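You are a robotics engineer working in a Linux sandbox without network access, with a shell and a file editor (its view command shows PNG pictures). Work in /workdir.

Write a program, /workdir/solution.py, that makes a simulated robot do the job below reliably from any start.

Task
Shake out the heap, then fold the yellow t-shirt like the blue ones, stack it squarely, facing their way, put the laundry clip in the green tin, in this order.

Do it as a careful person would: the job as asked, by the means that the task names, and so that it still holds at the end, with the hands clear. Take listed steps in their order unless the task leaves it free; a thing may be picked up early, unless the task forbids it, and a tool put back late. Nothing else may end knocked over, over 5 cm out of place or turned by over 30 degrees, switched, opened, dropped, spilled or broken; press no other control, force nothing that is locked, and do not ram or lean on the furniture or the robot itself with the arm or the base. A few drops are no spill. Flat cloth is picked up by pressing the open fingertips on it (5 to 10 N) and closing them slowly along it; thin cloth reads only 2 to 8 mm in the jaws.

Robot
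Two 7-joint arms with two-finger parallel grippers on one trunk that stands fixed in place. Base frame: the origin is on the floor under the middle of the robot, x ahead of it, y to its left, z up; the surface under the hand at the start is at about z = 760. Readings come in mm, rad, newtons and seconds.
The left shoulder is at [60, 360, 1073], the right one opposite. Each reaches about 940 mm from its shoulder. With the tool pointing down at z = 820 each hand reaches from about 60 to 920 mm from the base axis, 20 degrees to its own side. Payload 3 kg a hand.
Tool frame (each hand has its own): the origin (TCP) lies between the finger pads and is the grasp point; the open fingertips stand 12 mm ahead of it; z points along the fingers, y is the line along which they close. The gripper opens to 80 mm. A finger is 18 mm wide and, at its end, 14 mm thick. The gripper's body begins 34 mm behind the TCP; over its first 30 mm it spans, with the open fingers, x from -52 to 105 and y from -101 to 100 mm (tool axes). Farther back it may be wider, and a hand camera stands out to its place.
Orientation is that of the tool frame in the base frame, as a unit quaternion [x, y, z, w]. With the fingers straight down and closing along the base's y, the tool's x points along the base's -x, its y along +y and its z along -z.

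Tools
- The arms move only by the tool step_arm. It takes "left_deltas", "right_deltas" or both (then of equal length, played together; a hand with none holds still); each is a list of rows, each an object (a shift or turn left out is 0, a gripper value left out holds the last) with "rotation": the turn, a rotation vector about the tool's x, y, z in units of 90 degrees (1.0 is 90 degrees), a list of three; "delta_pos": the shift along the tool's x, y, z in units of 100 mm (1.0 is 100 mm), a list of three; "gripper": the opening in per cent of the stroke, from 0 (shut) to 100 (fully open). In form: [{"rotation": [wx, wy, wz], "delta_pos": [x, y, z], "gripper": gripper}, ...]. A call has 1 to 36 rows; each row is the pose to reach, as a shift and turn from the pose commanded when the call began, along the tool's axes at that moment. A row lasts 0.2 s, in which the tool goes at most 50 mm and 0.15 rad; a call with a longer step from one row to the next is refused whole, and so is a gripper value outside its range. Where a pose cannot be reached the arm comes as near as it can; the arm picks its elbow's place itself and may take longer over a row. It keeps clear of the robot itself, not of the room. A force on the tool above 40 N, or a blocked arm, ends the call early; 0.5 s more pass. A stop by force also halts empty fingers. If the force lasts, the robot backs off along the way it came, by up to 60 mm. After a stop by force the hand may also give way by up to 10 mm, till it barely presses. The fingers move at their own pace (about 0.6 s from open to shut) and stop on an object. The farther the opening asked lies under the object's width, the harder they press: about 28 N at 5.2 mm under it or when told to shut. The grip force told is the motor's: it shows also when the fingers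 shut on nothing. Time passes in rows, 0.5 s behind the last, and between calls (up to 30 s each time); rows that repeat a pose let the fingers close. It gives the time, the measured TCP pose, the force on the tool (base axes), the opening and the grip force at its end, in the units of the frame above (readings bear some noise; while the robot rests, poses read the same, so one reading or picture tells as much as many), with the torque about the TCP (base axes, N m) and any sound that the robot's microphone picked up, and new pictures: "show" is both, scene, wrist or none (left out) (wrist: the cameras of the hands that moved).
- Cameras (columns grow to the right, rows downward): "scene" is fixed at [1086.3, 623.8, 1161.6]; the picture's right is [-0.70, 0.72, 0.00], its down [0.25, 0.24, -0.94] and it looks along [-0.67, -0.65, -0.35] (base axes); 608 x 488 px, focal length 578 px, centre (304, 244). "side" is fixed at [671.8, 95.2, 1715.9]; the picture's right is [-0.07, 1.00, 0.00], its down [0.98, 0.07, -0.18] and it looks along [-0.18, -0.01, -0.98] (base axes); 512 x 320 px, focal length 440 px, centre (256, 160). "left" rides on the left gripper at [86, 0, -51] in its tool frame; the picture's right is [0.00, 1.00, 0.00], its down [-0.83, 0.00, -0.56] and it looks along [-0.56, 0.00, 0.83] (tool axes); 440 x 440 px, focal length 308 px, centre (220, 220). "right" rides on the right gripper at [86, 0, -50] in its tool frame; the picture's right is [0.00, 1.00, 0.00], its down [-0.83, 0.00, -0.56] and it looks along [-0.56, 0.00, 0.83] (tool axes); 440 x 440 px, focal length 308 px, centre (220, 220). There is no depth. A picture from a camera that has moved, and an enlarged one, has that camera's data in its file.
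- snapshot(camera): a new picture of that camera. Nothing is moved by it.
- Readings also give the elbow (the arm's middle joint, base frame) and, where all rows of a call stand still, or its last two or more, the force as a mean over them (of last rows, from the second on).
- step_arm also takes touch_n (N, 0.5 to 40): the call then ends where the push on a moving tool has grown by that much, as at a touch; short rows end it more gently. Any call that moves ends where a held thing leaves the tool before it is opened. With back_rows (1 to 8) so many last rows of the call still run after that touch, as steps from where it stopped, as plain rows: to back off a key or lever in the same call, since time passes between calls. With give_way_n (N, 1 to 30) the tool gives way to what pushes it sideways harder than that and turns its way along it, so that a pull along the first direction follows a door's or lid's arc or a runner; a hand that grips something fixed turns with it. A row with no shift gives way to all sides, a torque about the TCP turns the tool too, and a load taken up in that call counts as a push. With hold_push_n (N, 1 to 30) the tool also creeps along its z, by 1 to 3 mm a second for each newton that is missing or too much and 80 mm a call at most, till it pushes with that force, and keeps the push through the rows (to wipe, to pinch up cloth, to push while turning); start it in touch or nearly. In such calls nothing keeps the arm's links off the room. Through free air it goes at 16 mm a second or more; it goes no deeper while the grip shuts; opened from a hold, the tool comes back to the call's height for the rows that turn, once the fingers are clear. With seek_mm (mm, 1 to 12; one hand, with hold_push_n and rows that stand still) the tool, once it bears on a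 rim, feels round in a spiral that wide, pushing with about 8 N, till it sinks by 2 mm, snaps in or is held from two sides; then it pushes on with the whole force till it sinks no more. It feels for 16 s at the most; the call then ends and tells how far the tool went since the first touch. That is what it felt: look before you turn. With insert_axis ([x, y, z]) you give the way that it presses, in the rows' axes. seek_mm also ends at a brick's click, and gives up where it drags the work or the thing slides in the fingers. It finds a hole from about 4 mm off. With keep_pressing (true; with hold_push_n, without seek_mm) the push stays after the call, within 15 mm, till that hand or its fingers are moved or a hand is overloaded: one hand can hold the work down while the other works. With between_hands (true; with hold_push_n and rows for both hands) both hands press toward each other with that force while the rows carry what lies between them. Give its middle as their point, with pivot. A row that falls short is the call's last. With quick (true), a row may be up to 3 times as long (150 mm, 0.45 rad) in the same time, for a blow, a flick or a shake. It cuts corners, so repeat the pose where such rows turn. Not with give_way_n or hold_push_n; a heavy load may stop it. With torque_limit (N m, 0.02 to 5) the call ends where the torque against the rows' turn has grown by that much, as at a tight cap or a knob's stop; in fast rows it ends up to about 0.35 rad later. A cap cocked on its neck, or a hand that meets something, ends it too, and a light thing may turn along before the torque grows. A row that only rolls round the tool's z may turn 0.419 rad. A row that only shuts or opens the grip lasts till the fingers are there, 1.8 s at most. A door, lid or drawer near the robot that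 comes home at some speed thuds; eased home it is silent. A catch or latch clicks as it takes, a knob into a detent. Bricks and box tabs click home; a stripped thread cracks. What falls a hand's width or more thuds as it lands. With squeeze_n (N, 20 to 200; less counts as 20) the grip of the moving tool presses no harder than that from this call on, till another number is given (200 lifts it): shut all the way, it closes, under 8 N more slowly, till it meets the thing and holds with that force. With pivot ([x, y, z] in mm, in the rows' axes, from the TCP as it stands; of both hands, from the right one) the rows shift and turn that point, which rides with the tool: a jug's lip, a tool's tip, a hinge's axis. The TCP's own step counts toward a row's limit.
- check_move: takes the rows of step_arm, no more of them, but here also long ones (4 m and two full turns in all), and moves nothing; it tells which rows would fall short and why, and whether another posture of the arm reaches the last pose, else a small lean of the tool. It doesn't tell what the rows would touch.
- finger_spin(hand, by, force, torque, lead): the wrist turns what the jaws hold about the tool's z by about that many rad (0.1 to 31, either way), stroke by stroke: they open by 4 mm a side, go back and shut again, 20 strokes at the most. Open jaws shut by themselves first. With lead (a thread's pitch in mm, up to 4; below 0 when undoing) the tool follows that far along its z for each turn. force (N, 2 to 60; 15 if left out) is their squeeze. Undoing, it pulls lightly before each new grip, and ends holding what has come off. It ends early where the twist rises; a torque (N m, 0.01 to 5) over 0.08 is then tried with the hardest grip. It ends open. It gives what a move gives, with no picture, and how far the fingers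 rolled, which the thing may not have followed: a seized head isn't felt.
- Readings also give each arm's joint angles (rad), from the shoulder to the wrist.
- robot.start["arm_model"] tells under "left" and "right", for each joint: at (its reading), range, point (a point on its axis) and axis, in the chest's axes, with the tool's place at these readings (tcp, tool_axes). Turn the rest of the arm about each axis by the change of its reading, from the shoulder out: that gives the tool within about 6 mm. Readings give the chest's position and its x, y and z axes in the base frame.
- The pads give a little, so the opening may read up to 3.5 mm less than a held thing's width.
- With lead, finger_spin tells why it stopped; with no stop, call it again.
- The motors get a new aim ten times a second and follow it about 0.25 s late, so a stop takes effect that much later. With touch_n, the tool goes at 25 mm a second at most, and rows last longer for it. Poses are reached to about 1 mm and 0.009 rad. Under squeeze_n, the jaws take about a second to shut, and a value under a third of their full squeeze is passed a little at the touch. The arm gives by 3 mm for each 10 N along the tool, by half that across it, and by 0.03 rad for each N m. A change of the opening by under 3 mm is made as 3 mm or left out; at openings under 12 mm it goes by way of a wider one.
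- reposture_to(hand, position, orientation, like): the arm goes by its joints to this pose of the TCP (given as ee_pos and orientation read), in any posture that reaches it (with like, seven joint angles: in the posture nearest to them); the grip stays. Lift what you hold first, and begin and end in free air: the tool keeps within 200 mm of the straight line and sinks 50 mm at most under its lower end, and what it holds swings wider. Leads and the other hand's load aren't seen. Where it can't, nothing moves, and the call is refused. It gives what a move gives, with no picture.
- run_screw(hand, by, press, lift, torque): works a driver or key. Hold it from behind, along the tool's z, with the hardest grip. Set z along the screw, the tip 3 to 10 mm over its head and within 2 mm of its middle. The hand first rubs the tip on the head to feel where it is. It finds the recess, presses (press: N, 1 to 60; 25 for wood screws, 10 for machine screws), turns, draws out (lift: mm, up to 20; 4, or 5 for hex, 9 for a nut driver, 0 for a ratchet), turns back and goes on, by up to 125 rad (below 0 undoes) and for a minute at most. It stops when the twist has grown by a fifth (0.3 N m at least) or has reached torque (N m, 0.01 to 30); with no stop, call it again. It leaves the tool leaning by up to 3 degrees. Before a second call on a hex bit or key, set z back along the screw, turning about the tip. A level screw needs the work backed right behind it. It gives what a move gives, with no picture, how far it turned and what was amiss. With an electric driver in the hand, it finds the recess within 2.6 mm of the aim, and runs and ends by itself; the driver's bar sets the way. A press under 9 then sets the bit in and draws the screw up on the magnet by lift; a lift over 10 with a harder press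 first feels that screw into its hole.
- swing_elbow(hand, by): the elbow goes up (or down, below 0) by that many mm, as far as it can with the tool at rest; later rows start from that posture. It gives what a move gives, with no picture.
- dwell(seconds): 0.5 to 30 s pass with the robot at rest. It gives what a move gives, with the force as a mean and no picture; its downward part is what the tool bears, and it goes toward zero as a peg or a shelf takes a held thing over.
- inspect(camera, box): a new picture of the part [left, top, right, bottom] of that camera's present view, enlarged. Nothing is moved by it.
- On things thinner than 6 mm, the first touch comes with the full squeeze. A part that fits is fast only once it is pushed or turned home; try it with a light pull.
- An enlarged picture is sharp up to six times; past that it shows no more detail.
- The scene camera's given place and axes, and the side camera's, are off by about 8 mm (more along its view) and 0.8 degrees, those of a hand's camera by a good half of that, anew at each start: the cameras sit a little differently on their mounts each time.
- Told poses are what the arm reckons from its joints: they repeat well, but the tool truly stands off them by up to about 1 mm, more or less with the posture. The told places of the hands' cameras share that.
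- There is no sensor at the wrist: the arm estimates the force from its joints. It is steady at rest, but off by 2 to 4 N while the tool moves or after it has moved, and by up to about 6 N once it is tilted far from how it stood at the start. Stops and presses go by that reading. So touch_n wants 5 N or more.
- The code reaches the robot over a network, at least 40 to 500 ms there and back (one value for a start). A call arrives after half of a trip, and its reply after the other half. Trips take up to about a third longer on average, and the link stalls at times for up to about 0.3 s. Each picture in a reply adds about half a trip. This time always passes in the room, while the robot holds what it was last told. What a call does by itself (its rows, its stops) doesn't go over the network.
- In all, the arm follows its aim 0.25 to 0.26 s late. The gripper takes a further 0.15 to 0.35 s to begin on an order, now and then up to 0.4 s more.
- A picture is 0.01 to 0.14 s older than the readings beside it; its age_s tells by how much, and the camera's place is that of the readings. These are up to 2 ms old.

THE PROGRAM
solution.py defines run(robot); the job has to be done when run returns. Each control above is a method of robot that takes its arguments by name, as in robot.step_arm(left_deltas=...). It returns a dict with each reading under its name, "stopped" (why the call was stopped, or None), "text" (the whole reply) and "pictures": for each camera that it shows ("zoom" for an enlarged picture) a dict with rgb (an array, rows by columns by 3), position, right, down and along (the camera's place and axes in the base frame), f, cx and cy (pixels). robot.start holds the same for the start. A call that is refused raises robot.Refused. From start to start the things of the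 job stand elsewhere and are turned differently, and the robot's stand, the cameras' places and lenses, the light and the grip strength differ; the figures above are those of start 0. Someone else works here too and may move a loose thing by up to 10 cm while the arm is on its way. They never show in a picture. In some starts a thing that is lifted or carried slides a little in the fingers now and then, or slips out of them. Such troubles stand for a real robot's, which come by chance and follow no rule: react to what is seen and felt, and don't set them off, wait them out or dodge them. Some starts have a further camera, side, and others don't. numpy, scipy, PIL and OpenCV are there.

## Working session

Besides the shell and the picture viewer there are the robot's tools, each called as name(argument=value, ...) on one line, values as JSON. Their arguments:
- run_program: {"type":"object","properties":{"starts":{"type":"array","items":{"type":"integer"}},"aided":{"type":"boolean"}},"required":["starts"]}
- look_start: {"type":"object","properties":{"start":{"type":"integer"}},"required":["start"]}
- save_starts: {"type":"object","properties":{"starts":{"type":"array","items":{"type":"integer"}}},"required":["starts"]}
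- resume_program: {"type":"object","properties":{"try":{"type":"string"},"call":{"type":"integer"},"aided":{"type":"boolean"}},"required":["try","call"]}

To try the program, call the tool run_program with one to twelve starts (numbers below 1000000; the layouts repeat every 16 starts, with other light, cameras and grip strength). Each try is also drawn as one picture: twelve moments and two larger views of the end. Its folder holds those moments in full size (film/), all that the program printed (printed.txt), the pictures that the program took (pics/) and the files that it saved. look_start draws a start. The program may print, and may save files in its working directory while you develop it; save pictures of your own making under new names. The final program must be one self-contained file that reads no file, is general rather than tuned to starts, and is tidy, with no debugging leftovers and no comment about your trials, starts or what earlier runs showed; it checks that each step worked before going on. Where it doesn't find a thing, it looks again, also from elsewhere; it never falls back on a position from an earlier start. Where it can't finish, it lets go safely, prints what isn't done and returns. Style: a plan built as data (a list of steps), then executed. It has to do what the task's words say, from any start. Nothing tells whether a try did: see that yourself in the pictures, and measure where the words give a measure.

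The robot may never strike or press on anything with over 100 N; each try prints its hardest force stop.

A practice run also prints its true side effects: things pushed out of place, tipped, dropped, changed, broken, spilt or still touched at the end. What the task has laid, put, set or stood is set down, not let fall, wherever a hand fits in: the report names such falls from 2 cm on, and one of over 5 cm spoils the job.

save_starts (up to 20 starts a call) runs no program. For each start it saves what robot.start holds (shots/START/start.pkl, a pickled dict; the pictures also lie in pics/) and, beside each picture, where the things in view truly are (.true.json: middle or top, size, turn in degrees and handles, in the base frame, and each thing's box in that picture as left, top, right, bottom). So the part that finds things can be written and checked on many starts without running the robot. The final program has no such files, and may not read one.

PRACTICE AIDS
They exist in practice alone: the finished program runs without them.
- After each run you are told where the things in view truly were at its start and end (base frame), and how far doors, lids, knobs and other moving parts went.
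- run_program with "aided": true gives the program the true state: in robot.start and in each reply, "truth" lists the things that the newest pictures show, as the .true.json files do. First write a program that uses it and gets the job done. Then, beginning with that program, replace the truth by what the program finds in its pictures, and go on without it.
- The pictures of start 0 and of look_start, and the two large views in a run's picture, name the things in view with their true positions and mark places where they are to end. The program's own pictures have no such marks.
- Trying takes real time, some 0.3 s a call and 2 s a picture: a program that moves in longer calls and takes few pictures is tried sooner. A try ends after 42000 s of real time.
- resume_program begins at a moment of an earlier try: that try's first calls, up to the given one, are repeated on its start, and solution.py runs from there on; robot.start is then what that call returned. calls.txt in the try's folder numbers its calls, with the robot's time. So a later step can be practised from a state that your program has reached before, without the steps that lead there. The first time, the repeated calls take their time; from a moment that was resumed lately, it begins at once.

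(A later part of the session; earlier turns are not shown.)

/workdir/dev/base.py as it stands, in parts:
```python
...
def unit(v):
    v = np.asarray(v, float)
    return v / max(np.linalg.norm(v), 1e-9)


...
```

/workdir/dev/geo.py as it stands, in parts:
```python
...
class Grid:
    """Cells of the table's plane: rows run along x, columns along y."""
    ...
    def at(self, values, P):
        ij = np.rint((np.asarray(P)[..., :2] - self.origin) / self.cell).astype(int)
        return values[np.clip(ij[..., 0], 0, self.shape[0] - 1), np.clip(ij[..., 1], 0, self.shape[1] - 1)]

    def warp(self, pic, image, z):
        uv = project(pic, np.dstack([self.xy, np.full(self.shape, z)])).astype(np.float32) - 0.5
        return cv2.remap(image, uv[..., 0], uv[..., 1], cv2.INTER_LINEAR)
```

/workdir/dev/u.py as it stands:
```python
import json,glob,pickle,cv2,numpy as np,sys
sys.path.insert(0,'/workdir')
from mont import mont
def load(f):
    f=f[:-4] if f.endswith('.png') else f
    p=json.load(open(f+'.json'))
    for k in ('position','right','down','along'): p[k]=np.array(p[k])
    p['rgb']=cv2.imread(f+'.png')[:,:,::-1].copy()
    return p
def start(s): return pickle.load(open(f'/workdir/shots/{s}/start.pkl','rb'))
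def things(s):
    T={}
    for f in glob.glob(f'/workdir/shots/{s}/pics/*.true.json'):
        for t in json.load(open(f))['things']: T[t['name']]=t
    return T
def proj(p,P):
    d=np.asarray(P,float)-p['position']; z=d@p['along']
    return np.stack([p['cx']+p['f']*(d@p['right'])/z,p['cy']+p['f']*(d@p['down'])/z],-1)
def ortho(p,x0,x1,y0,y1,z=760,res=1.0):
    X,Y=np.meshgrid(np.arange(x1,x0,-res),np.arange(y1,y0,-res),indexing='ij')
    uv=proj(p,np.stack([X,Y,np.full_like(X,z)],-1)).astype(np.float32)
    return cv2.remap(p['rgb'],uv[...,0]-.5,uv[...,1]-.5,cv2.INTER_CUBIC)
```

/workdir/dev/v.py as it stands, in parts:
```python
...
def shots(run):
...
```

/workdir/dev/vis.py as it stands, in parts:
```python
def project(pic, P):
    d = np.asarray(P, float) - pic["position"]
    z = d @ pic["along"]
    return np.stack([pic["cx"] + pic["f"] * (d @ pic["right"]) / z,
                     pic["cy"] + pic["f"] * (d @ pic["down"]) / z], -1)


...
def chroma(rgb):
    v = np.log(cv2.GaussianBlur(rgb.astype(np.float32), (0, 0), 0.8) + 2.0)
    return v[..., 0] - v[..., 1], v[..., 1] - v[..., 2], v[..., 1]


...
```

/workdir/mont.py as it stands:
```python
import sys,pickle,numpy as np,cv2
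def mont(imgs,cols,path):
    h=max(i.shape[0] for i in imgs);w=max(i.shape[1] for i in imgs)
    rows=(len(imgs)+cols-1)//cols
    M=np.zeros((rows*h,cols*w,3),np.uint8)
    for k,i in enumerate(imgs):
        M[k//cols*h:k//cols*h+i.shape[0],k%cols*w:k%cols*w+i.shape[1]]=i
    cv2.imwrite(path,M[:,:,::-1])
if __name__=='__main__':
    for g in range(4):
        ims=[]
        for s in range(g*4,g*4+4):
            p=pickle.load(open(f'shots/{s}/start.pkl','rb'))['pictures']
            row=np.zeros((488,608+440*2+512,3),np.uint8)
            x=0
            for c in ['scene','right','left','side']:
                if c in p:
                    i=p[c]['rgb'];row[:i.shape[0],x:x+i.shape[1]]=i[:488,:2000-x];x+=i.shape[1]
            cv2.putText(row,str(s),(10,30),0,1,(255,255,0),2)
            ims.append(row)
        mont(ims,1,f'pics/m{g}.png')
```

View /workdir/pics/a.png

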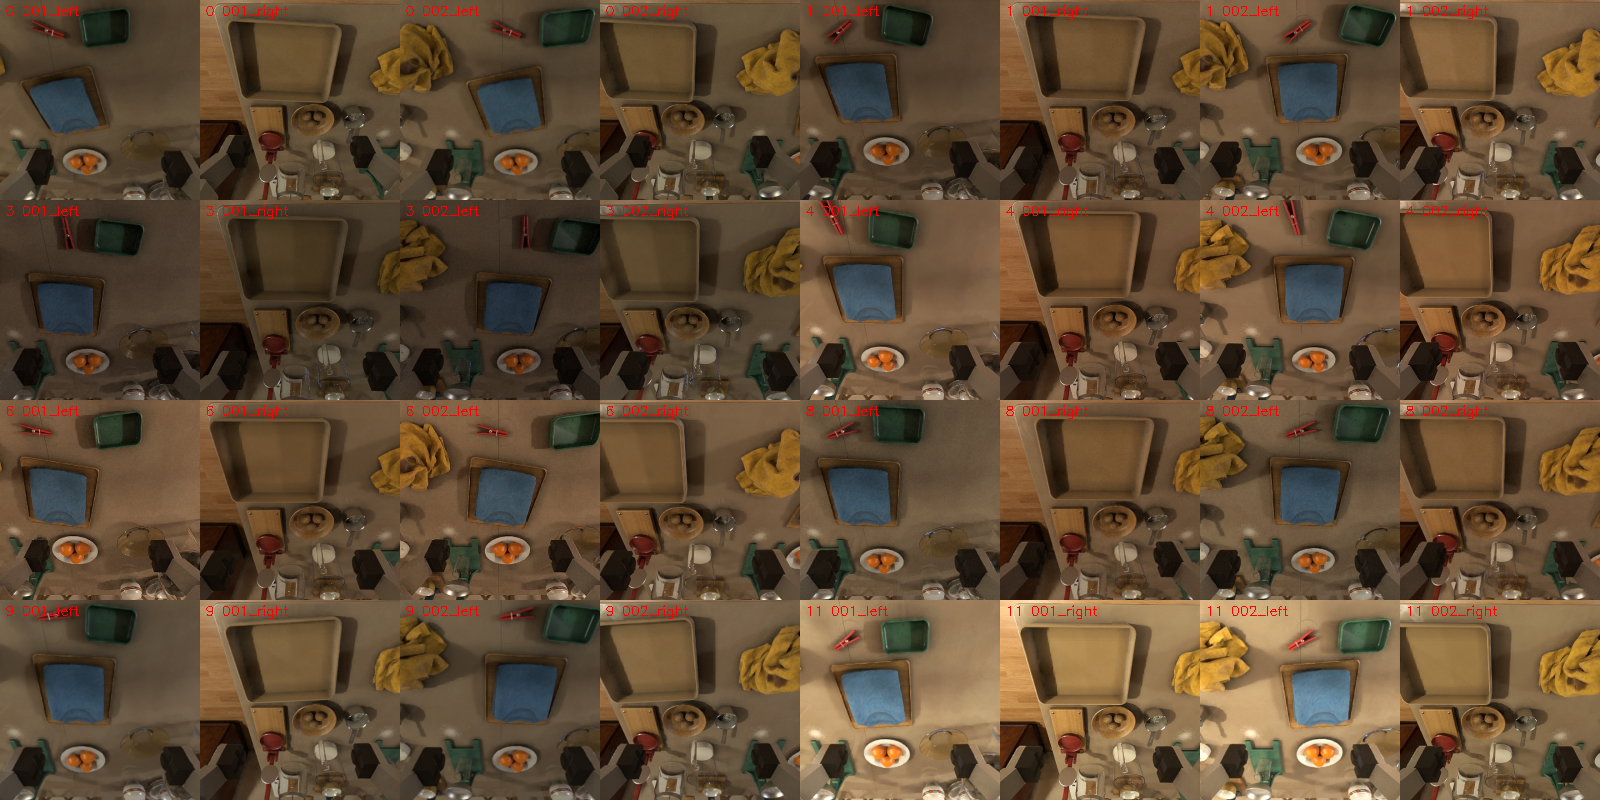

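View /workdir/pics/b.png

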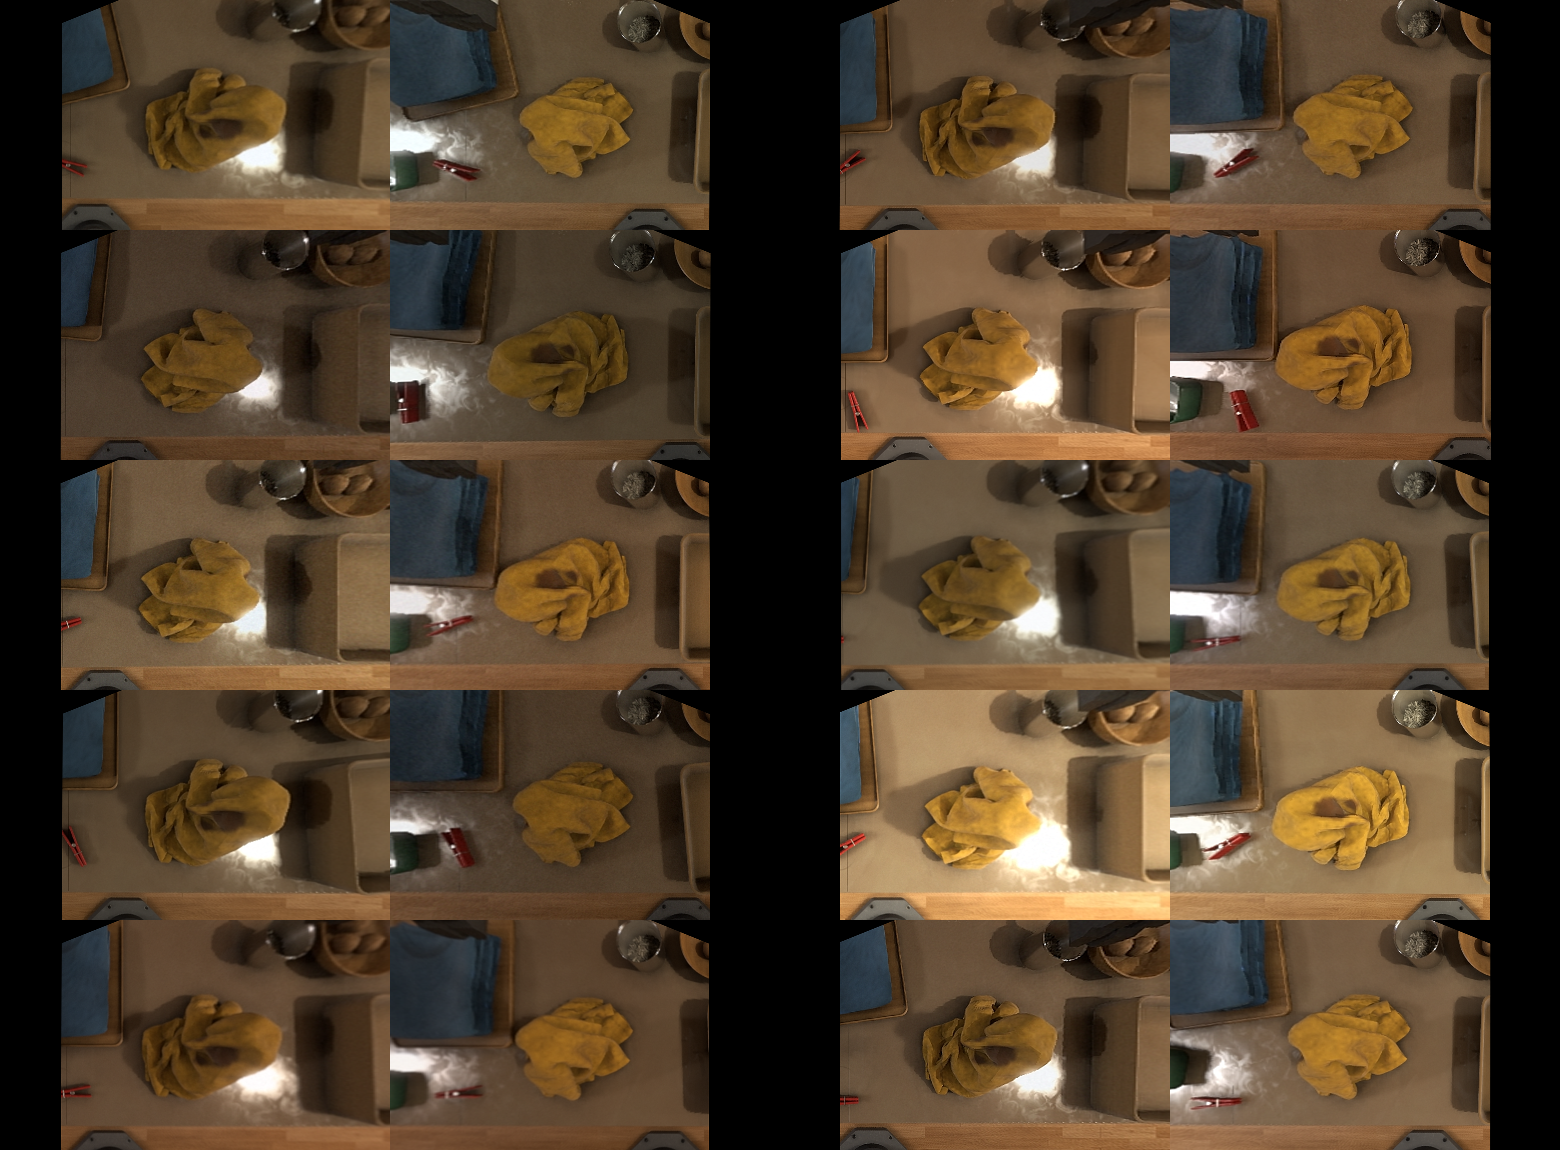

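```bash
cd /workdir/dev; cat > t9.py <<'E'
from u import *
exec(open('base.py').read()+open('vis.py').read())
np.set_printoptions(precision=2,suppress=True)
for s in (0,1,2,3,4,5,6,8,9,10,11):
    T=things(s); y0=T['yellow t-shirt']['centre'][1]
    out=[]
    for cam,pts in (('002_left',[T['laundry clip']['centre'],T['green tin']['centre'],[860,y0+290,806],[700,y0+150,760],[705,y0+30,800]]),('002_right',[[690,y0-360,765],[690,y0-160,760],[910,y0-230,800],[705,y0-30,800]])):
        p=load(f'/workdir/runs/006_start{s}/pics/{cam}'); rg,gb,g=chroma(p['rgb'])
        for q in pts:
            u,v=project(p,q).astype(int); sl=np.s_[max(v-5,0):v+6,max(u-5,0):u+6]
            out.append('%5.2f %5.2f'%(np.median(rg[sl]),np.median(gb[sl])))
    print('%2d'%s,' | '.join(out))
print('   clip | tin | pile | table | shirt || basket | table | bowl | shirt')
E
python3 t9.py; grep -h "before" ../runs/013_start*/log.txt | head; ls ../runs/013_start1/pics | head -80 | tr '\n' ' '; cat ../runs/013_start1/printed.txt | head
```

```text
 0  0.72  0.34 | -0.37  0.33 | -0.31 -0.15 |  0.22  0.34 |  0.34  0.86 |  0.25  0.52 |  0.21  0.37 |  0.32  0.57 |  0.31  1.08
 1  1.01  0.25 | -0.26  0.31 | -0.21 -0.12 |  0.26  0.36 |  0.36  0.90 |  0.30  0.50 |  0.26  0.36 |  0.37  0.59 |  0.34  1.00
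 2  0.99  0.24 | -0.32  0.30 | -0.27 -0.17 |  0.25  0.33 |  0.36  1.00 |  0.33  0.55 |  0.29  0.40 |  0.42  0.68 |  0.39  0.94
 3  0.84  0.12 | -0.27  0.26 | -0.31 -0.22 |  0.25  0.30 |  0.36  0.96 |  0.24  0.47 |  0.21  0.35 |  0.33  0.60 |  0.35  1.07
 4  0.74  0.21 | -0.28  0.34 | -0.17 -0.11 |  0.29  0.36 |  0.39  1.00 |  0.35  0.52 |  0.30  0.37 |  0.42  0.61 |  0.39  0.94
 5  0.88  0.27 | -0.34  0.31 | -0.27 -0.17 |  0.24  0.32 |  0.34  1.16 |  0.32  0.49 |  0.27  0.36 |  0.39  0.63 |  0.37  1.07
 6  1.02  0.32 | -0.18  0.33 | -0.21 -0.12 |  0.28  0.37 |  0.40  0.93 |  0.30  0.49 |  0.26  0.37 |  0.36  0.61 |  0.35  1.05
 8  0.66  0.23 | -0.33  0.31 | -0.27 -0.15 |  0.23  0.35 |  0.32  0.73 |  0.33  0.53 |  0.38  0.55 |  0.40  0.60 |  0.37  0.96
 9  0.90  0.23 | -0.32  0.22 | -0.30 -0.18 |  0.19  0.29 |  0.30  0.75 |  0.24  0.45 |  0.20  0.31 |  0.31  0.53 |  0.30  0.86
10  0.97  0.27 | -0.34  0.33 | -0.30 -0.15 |  0.23  0.34 |  0.33  0.95 |  0.31  0.52 |  0.36  0.55 |  0.38  0.63 |  0.37  1.00
11  0.59  0.31 | -0.34  0.33 | -0.29 -0.14 |  0.23  0.34 |  0.33  0.95 |  0.24  0.53 |  0.22  0.38 |  0.33  0.62 |  0.33  0.92
   clip | tin | pile | table | shirt || basket | table | bowl | shirt
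before [('folded blue', [823, 384, 795], -87.0), ('low', [836, 378, 774], -89.0), ('flat wooden', [830, 381, 764], -88.0)]
before [('folded blue', [878, 379, 795], -89.0), ('low', [889, 371, 774], -91.0), ('flat wooden', [885, 376, 764], -90.0)]
before [('folded blue', [880, 170, 795], -81.0), ('low', [893, 170, 774], -83.0), ('flat wooden', [887, 168, 764], -82.0)]
before [('folded blue', [822, 439, 795], -88.0), ('low', [833, 431, 774], -91.0), ('flat wooden', [829, 436, 764], -90.0)]
before [('folded blue', [840, 168, 795], -98.0), ('low', [849, 153, 774], -101.0), ('flat wooden', [846, 164, 764], -99.0)]
before [('folded blue', [836, 279, 795], -92.0), ('low', [846, 268, 774], -95.0), ('flat wooden', [843, 275, 764], -93.0)]
000_left.json 000_left.png 000_right.json 000_right.png 000_scene.json 000_scene.png 000_side.json 000_side.png 001_left.json 001_left.png 001_right.json 001_right.png 005_left.json 005_left.png 006_left.json 006_left.png 010_left.json 010_left.png 011_left.json 011_left.png 
```

```bash
cd /workdir/dev; cat > t9.py <<'E'
from u import *
exec(open('base.py').read()+open('vis.py').read())
ims=[]
for s in (0,3,4,8,9,11):
    y0=things(s)['yellow t-shirt']['centre'][1]
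    for cam,box,z in (('002_left',(640,1040,y0+100,y0+480),767),('002_right',(540,940,y0-520,y0-140),820)):
        p=load(f'/workdir/runs/006_start{s}/pics/{cam}'); rg,gb,g=chroma(p['rgb'])
        ims.append(np.clip(ortho(p,*box,z,1.5)*1.3,0,255).astype(np.uint8))
        f=rg+gb; q=dict(p); q['rgb']=np.dstack([np.clip((f-np.median(f))*300+100,0,255).astype(np.uint8)]*3)
        ims.append(ortho(q,*box,z,1.5))
mont(ims,6,'/workdir/pics/a.png')
E
python3 t9.py && echo ok
```

```text
ok
```

View /workdir/pics/a.png

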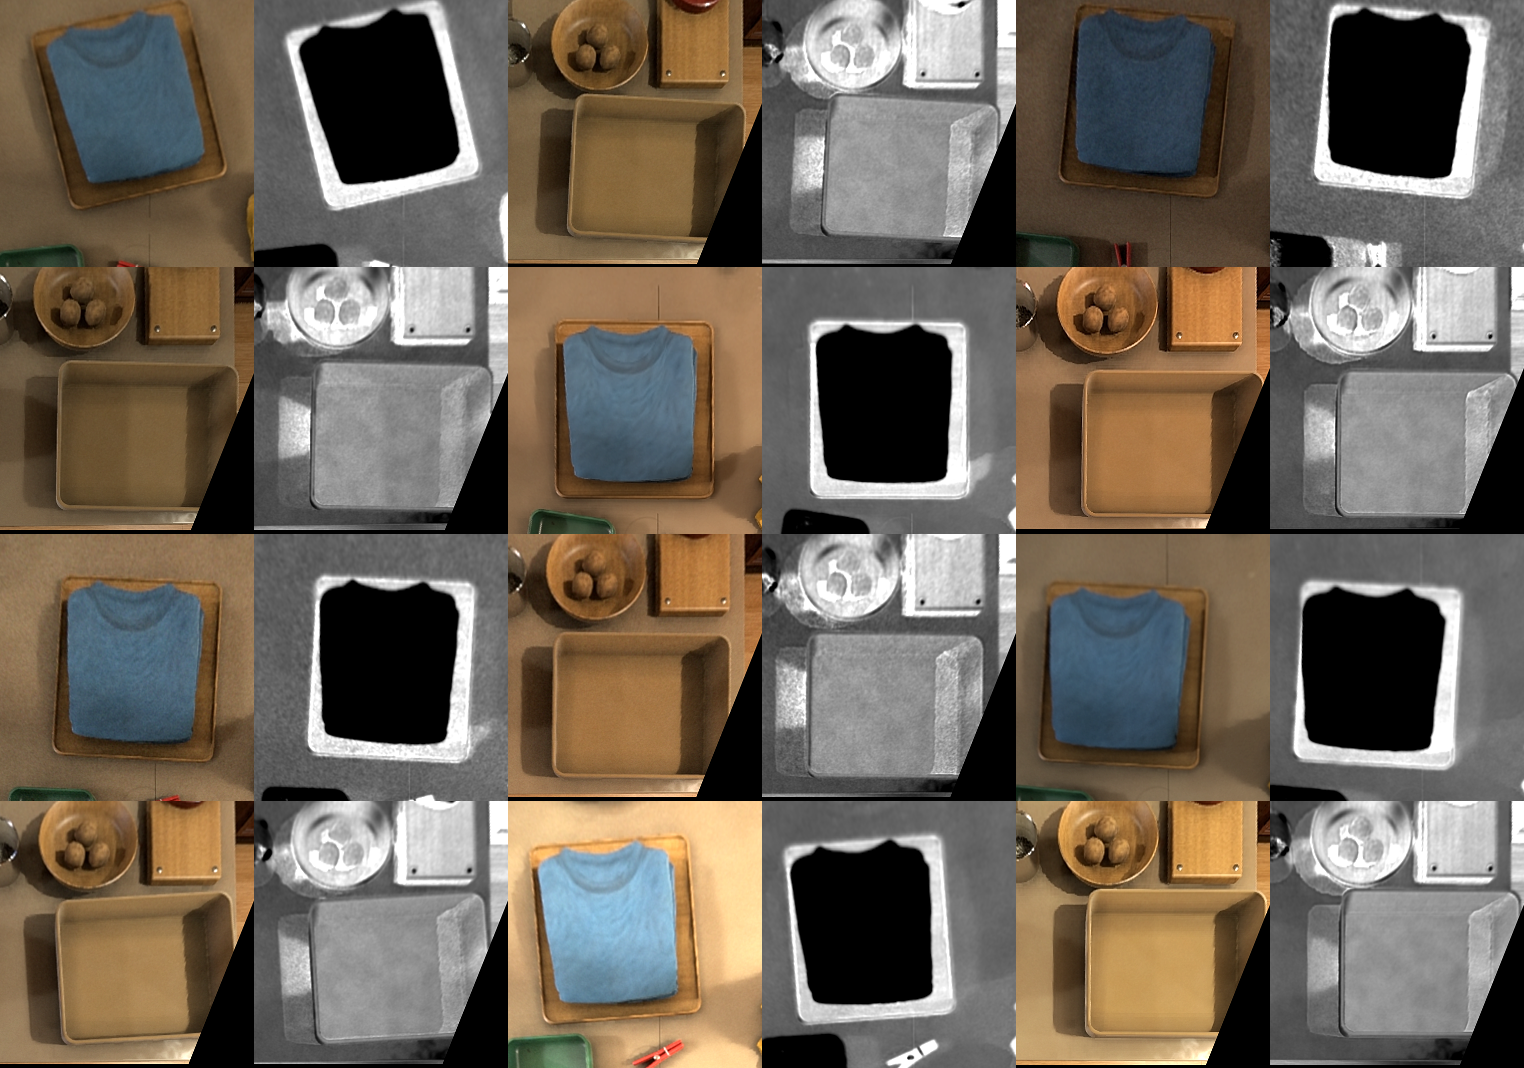

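```bash
cd /workdir/dev; cat > t9.py <<'E'
from u import *
import v
exec(open('base.py').read()+open('vis.py').read())
ims=[]
for s,tag,i,c in ((3,'look',2,'right'),(11,'look',2,'right'),(11,'look',2,'left'),(12,'look',1,'left'),(8,'look',0,'left'),(9,'trail',1,'left'),(10,'look',1,'right'),(3,'trail',1,'right')):
    g=[x for x in v.shots(f'/workdir/runs/015_start{s}') if x[0]['tag']==tag][i][1]
    p=load(g[c]); rg,gb,_=chroma(p['rgb'])
    ims.append(cv2.resize(p['rgb'],(264,264),interpolation=cv2.INTER_AREA))
    for f,t in ((gb-.5*rg,.6),(gb-1.2*rg,.33)):
        im=np.dstack([np.clip((f-t)*350+128,0,255).astype(np.uint8)]*3); im[f>t,2]=0
        ims.append(cv2.resize(im,(264,264),interpolation=cv2.INTER_AREA))
mont(ims,6,'/workdir/pics/a.png')
E
python3 t9.py && echo ok
```

```text
ok
```

View /workdir/pics/a.png

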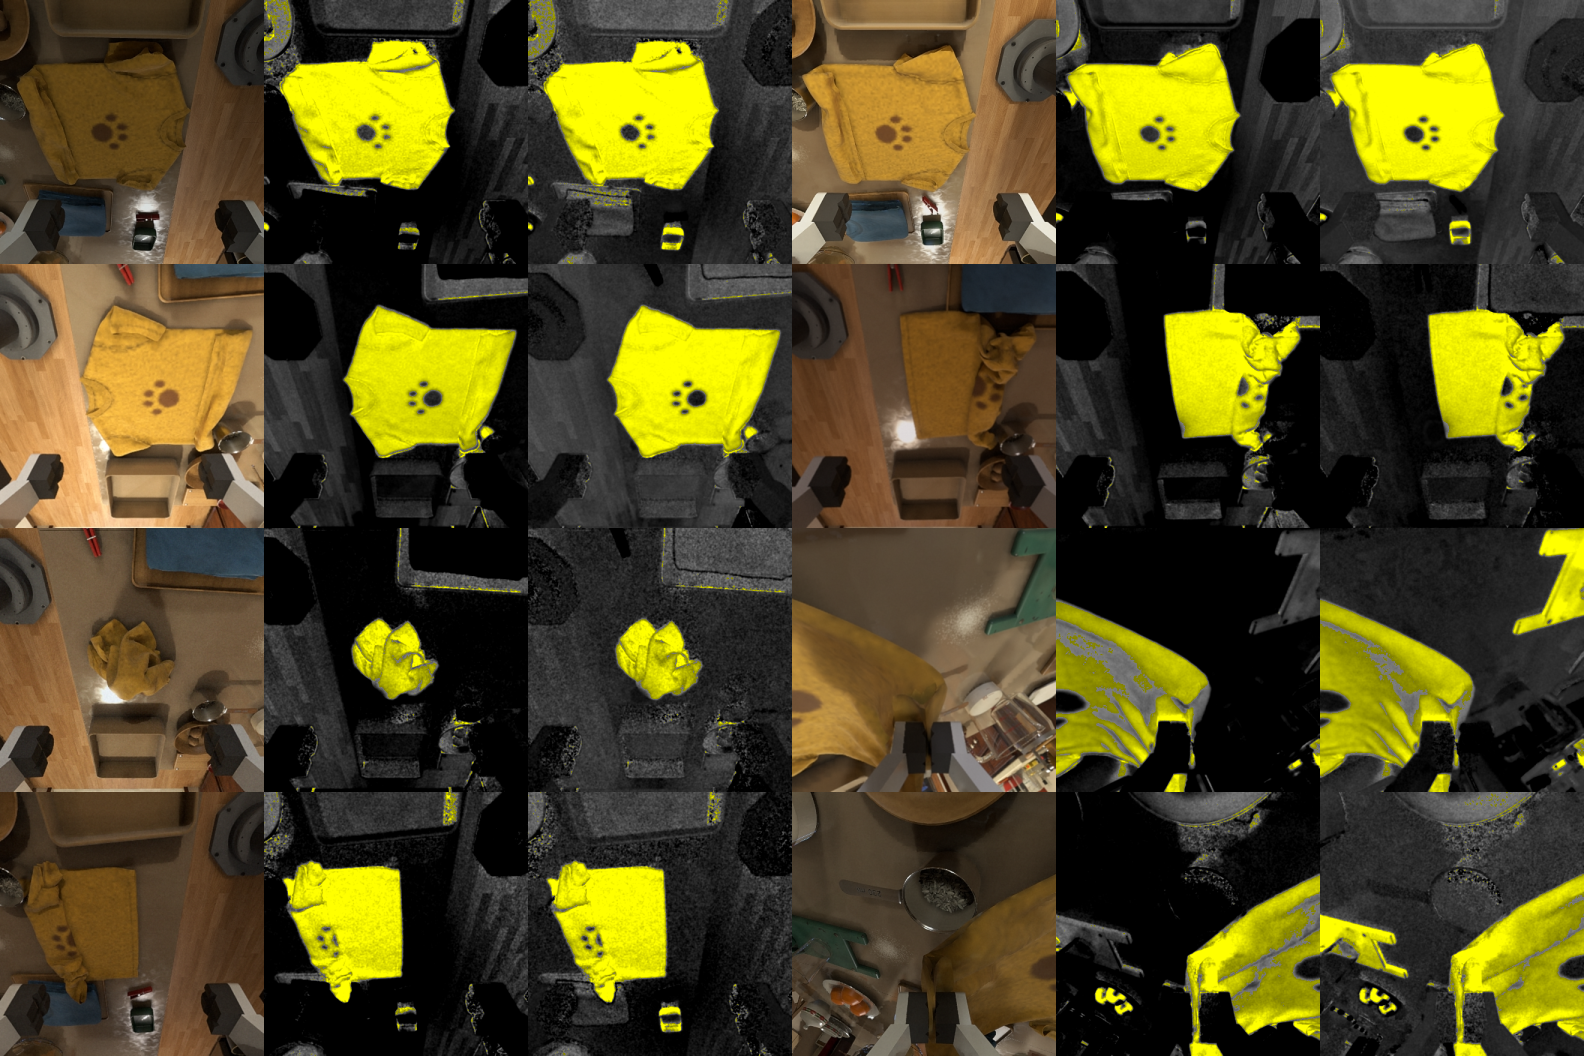

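```bash
cd /workdir/dev; cat > t9.py <<'E'
from u import *
import v
exec(open('base.py').read()+open('vis.py').read()+open('geo.py').read())
from scipy import ndimage as ni
G=Grid(500,950,-400,420,1.0); acc=[]
for s in (3,4,8,9,11):
    d,g=[x for x in v.shots(f'/workdir/runs/015_start{s}') if x[0]['tag']=='look'][2]
    F=[]
    for c in ('left','right'):
        p=load(g[c]); rg,gb,_=chroma(p['rgb']); F.append(G.warp(p,gb-rg,763.))
        m=ni.binary_fill_holes(F[-1]>.42); lab,n=ni.label(ni.binary_erosion(m,iterations=8)&(F[-1]<.3)); B=sorted([(int((lab==i).sum()),G.xy[lab==i].mean(0)) for i in range(1,n+1)],key=lambda b:-b[0])[:5]
        pad=B[0][1]; toes=np.mean([b[1] for b in B[1:]],0); u=unit(pad-toes); w=np.array([-u[1],u[0]]); N=np.array(d['neck'][:2])
        print(s,c[0],'pad-N',(pad-N).round(),'dir %.1f'%np.degrees(np.arctan2(u[1],u[0])),[(b[0],int((b[1]-pad)@u),int((b[1]-pad)@w)) for b in sorted(B,key=lambda b:(b[1]-pad)@w)])
        A,V=np.meshgrid(np.arange(-230,160),np.arange(-260,260),indexing='ij')
        acc.append(G.at(F[-1]>.42,pad+A[...,None]*u+V[...,None]*w))
M=np.mean(acc,0)
for vv in (0,20,40,50,55,60,70,80,100,120,140,160,180): print(vv,[int(np.argmax(M[:,260+k*vv]>.5))-230 for k in (1,-1)],end='; ')
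print()
for a in (-100,-60,-30,-15,0,20,50,80): r=np.nonzero(M[230+a]>.5)[0]-260; print(a,r.min(),r.max(),end='; ')
E
python3 t9.py
```

```text
3 l pad-N [185.   8.] dir 3.2 [(172, -25, -41), (139, -48, -14), (1592, 0, 0), (134, -47, 14), (146, -23, 40)]
3 r pad-N [179.  10.] dir 1.4 [(79, -24, -40), (82, -47, -14), (1330, 0, 0), (80, -48, 13), (91, -24, 41)]
4 l pad-N [194.   2.] dir -0.6 [(164, -24, -40), (134, -48, -14), (1593, 0, 0), (155, -49, 14), (154, -25, 40)]
4 r pad-N [198.  -4.] dir 0.4 [(161, -25, -40), (143, -48, -14), (1640, 0, 0), (160, -49, 14), (168, -25, 40)]
8 l pad-N [190.   0.] dir -1.1 [(130, -25, -40), (106, -49, -14), (1565, 0, 0), (144, -48, 14), (133, -24, 40)]
8 r pad-N [191.  -2.] dir -0.7 [(139, -25, -40), (107, -48, -14), (1527, 0, 0), (135, -48, 14), (124, -24, 40)]
9 l pad-N [193.  -9.] dir -3.4 [(131, -23, -39), (107, -47, -14), (1421, 0, 0), (134, -49, 14), (133, -25, 39)]
9 r pad-N [190.  -9.] dir 0.0 [(135, -26, -38), (105, -48, -13), (1488, 0, 0), (128, -48, 13), (137, -24, 38)]
11 l pad-N [196.  -4.] dir -0.1 [(119, -25, -40), (104, -48, -14), (1516, 0, 0), (125, -48, 14), (133, -25, 40)]
11 r pad-N [195.  -1.] dir -0.1 [(110, -25, -40), (94, -48, -14), (1451, 0, 0), (115, -49, 14), (115, -24, 40)]
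0 [-190, -190]; 20 [-192, -190]; 40 [-199, -195]; 50 [-205, -200]; 55 [-198, -198]; 60 [-194, -195]; 70 [-192, -188]; 80 [-189, -184]; 100 [-179, -177]; 120 [-171, -169]; 140 [-161, -162]; 160 [-152, -155]; 180 [-141, -148]; 
-100 -202 201; -60 -196 185; -30 -164 173; -15 -159 160; 0 -160 157; 20 -160 156; 50 -160 157; 80 -159 159; 
```

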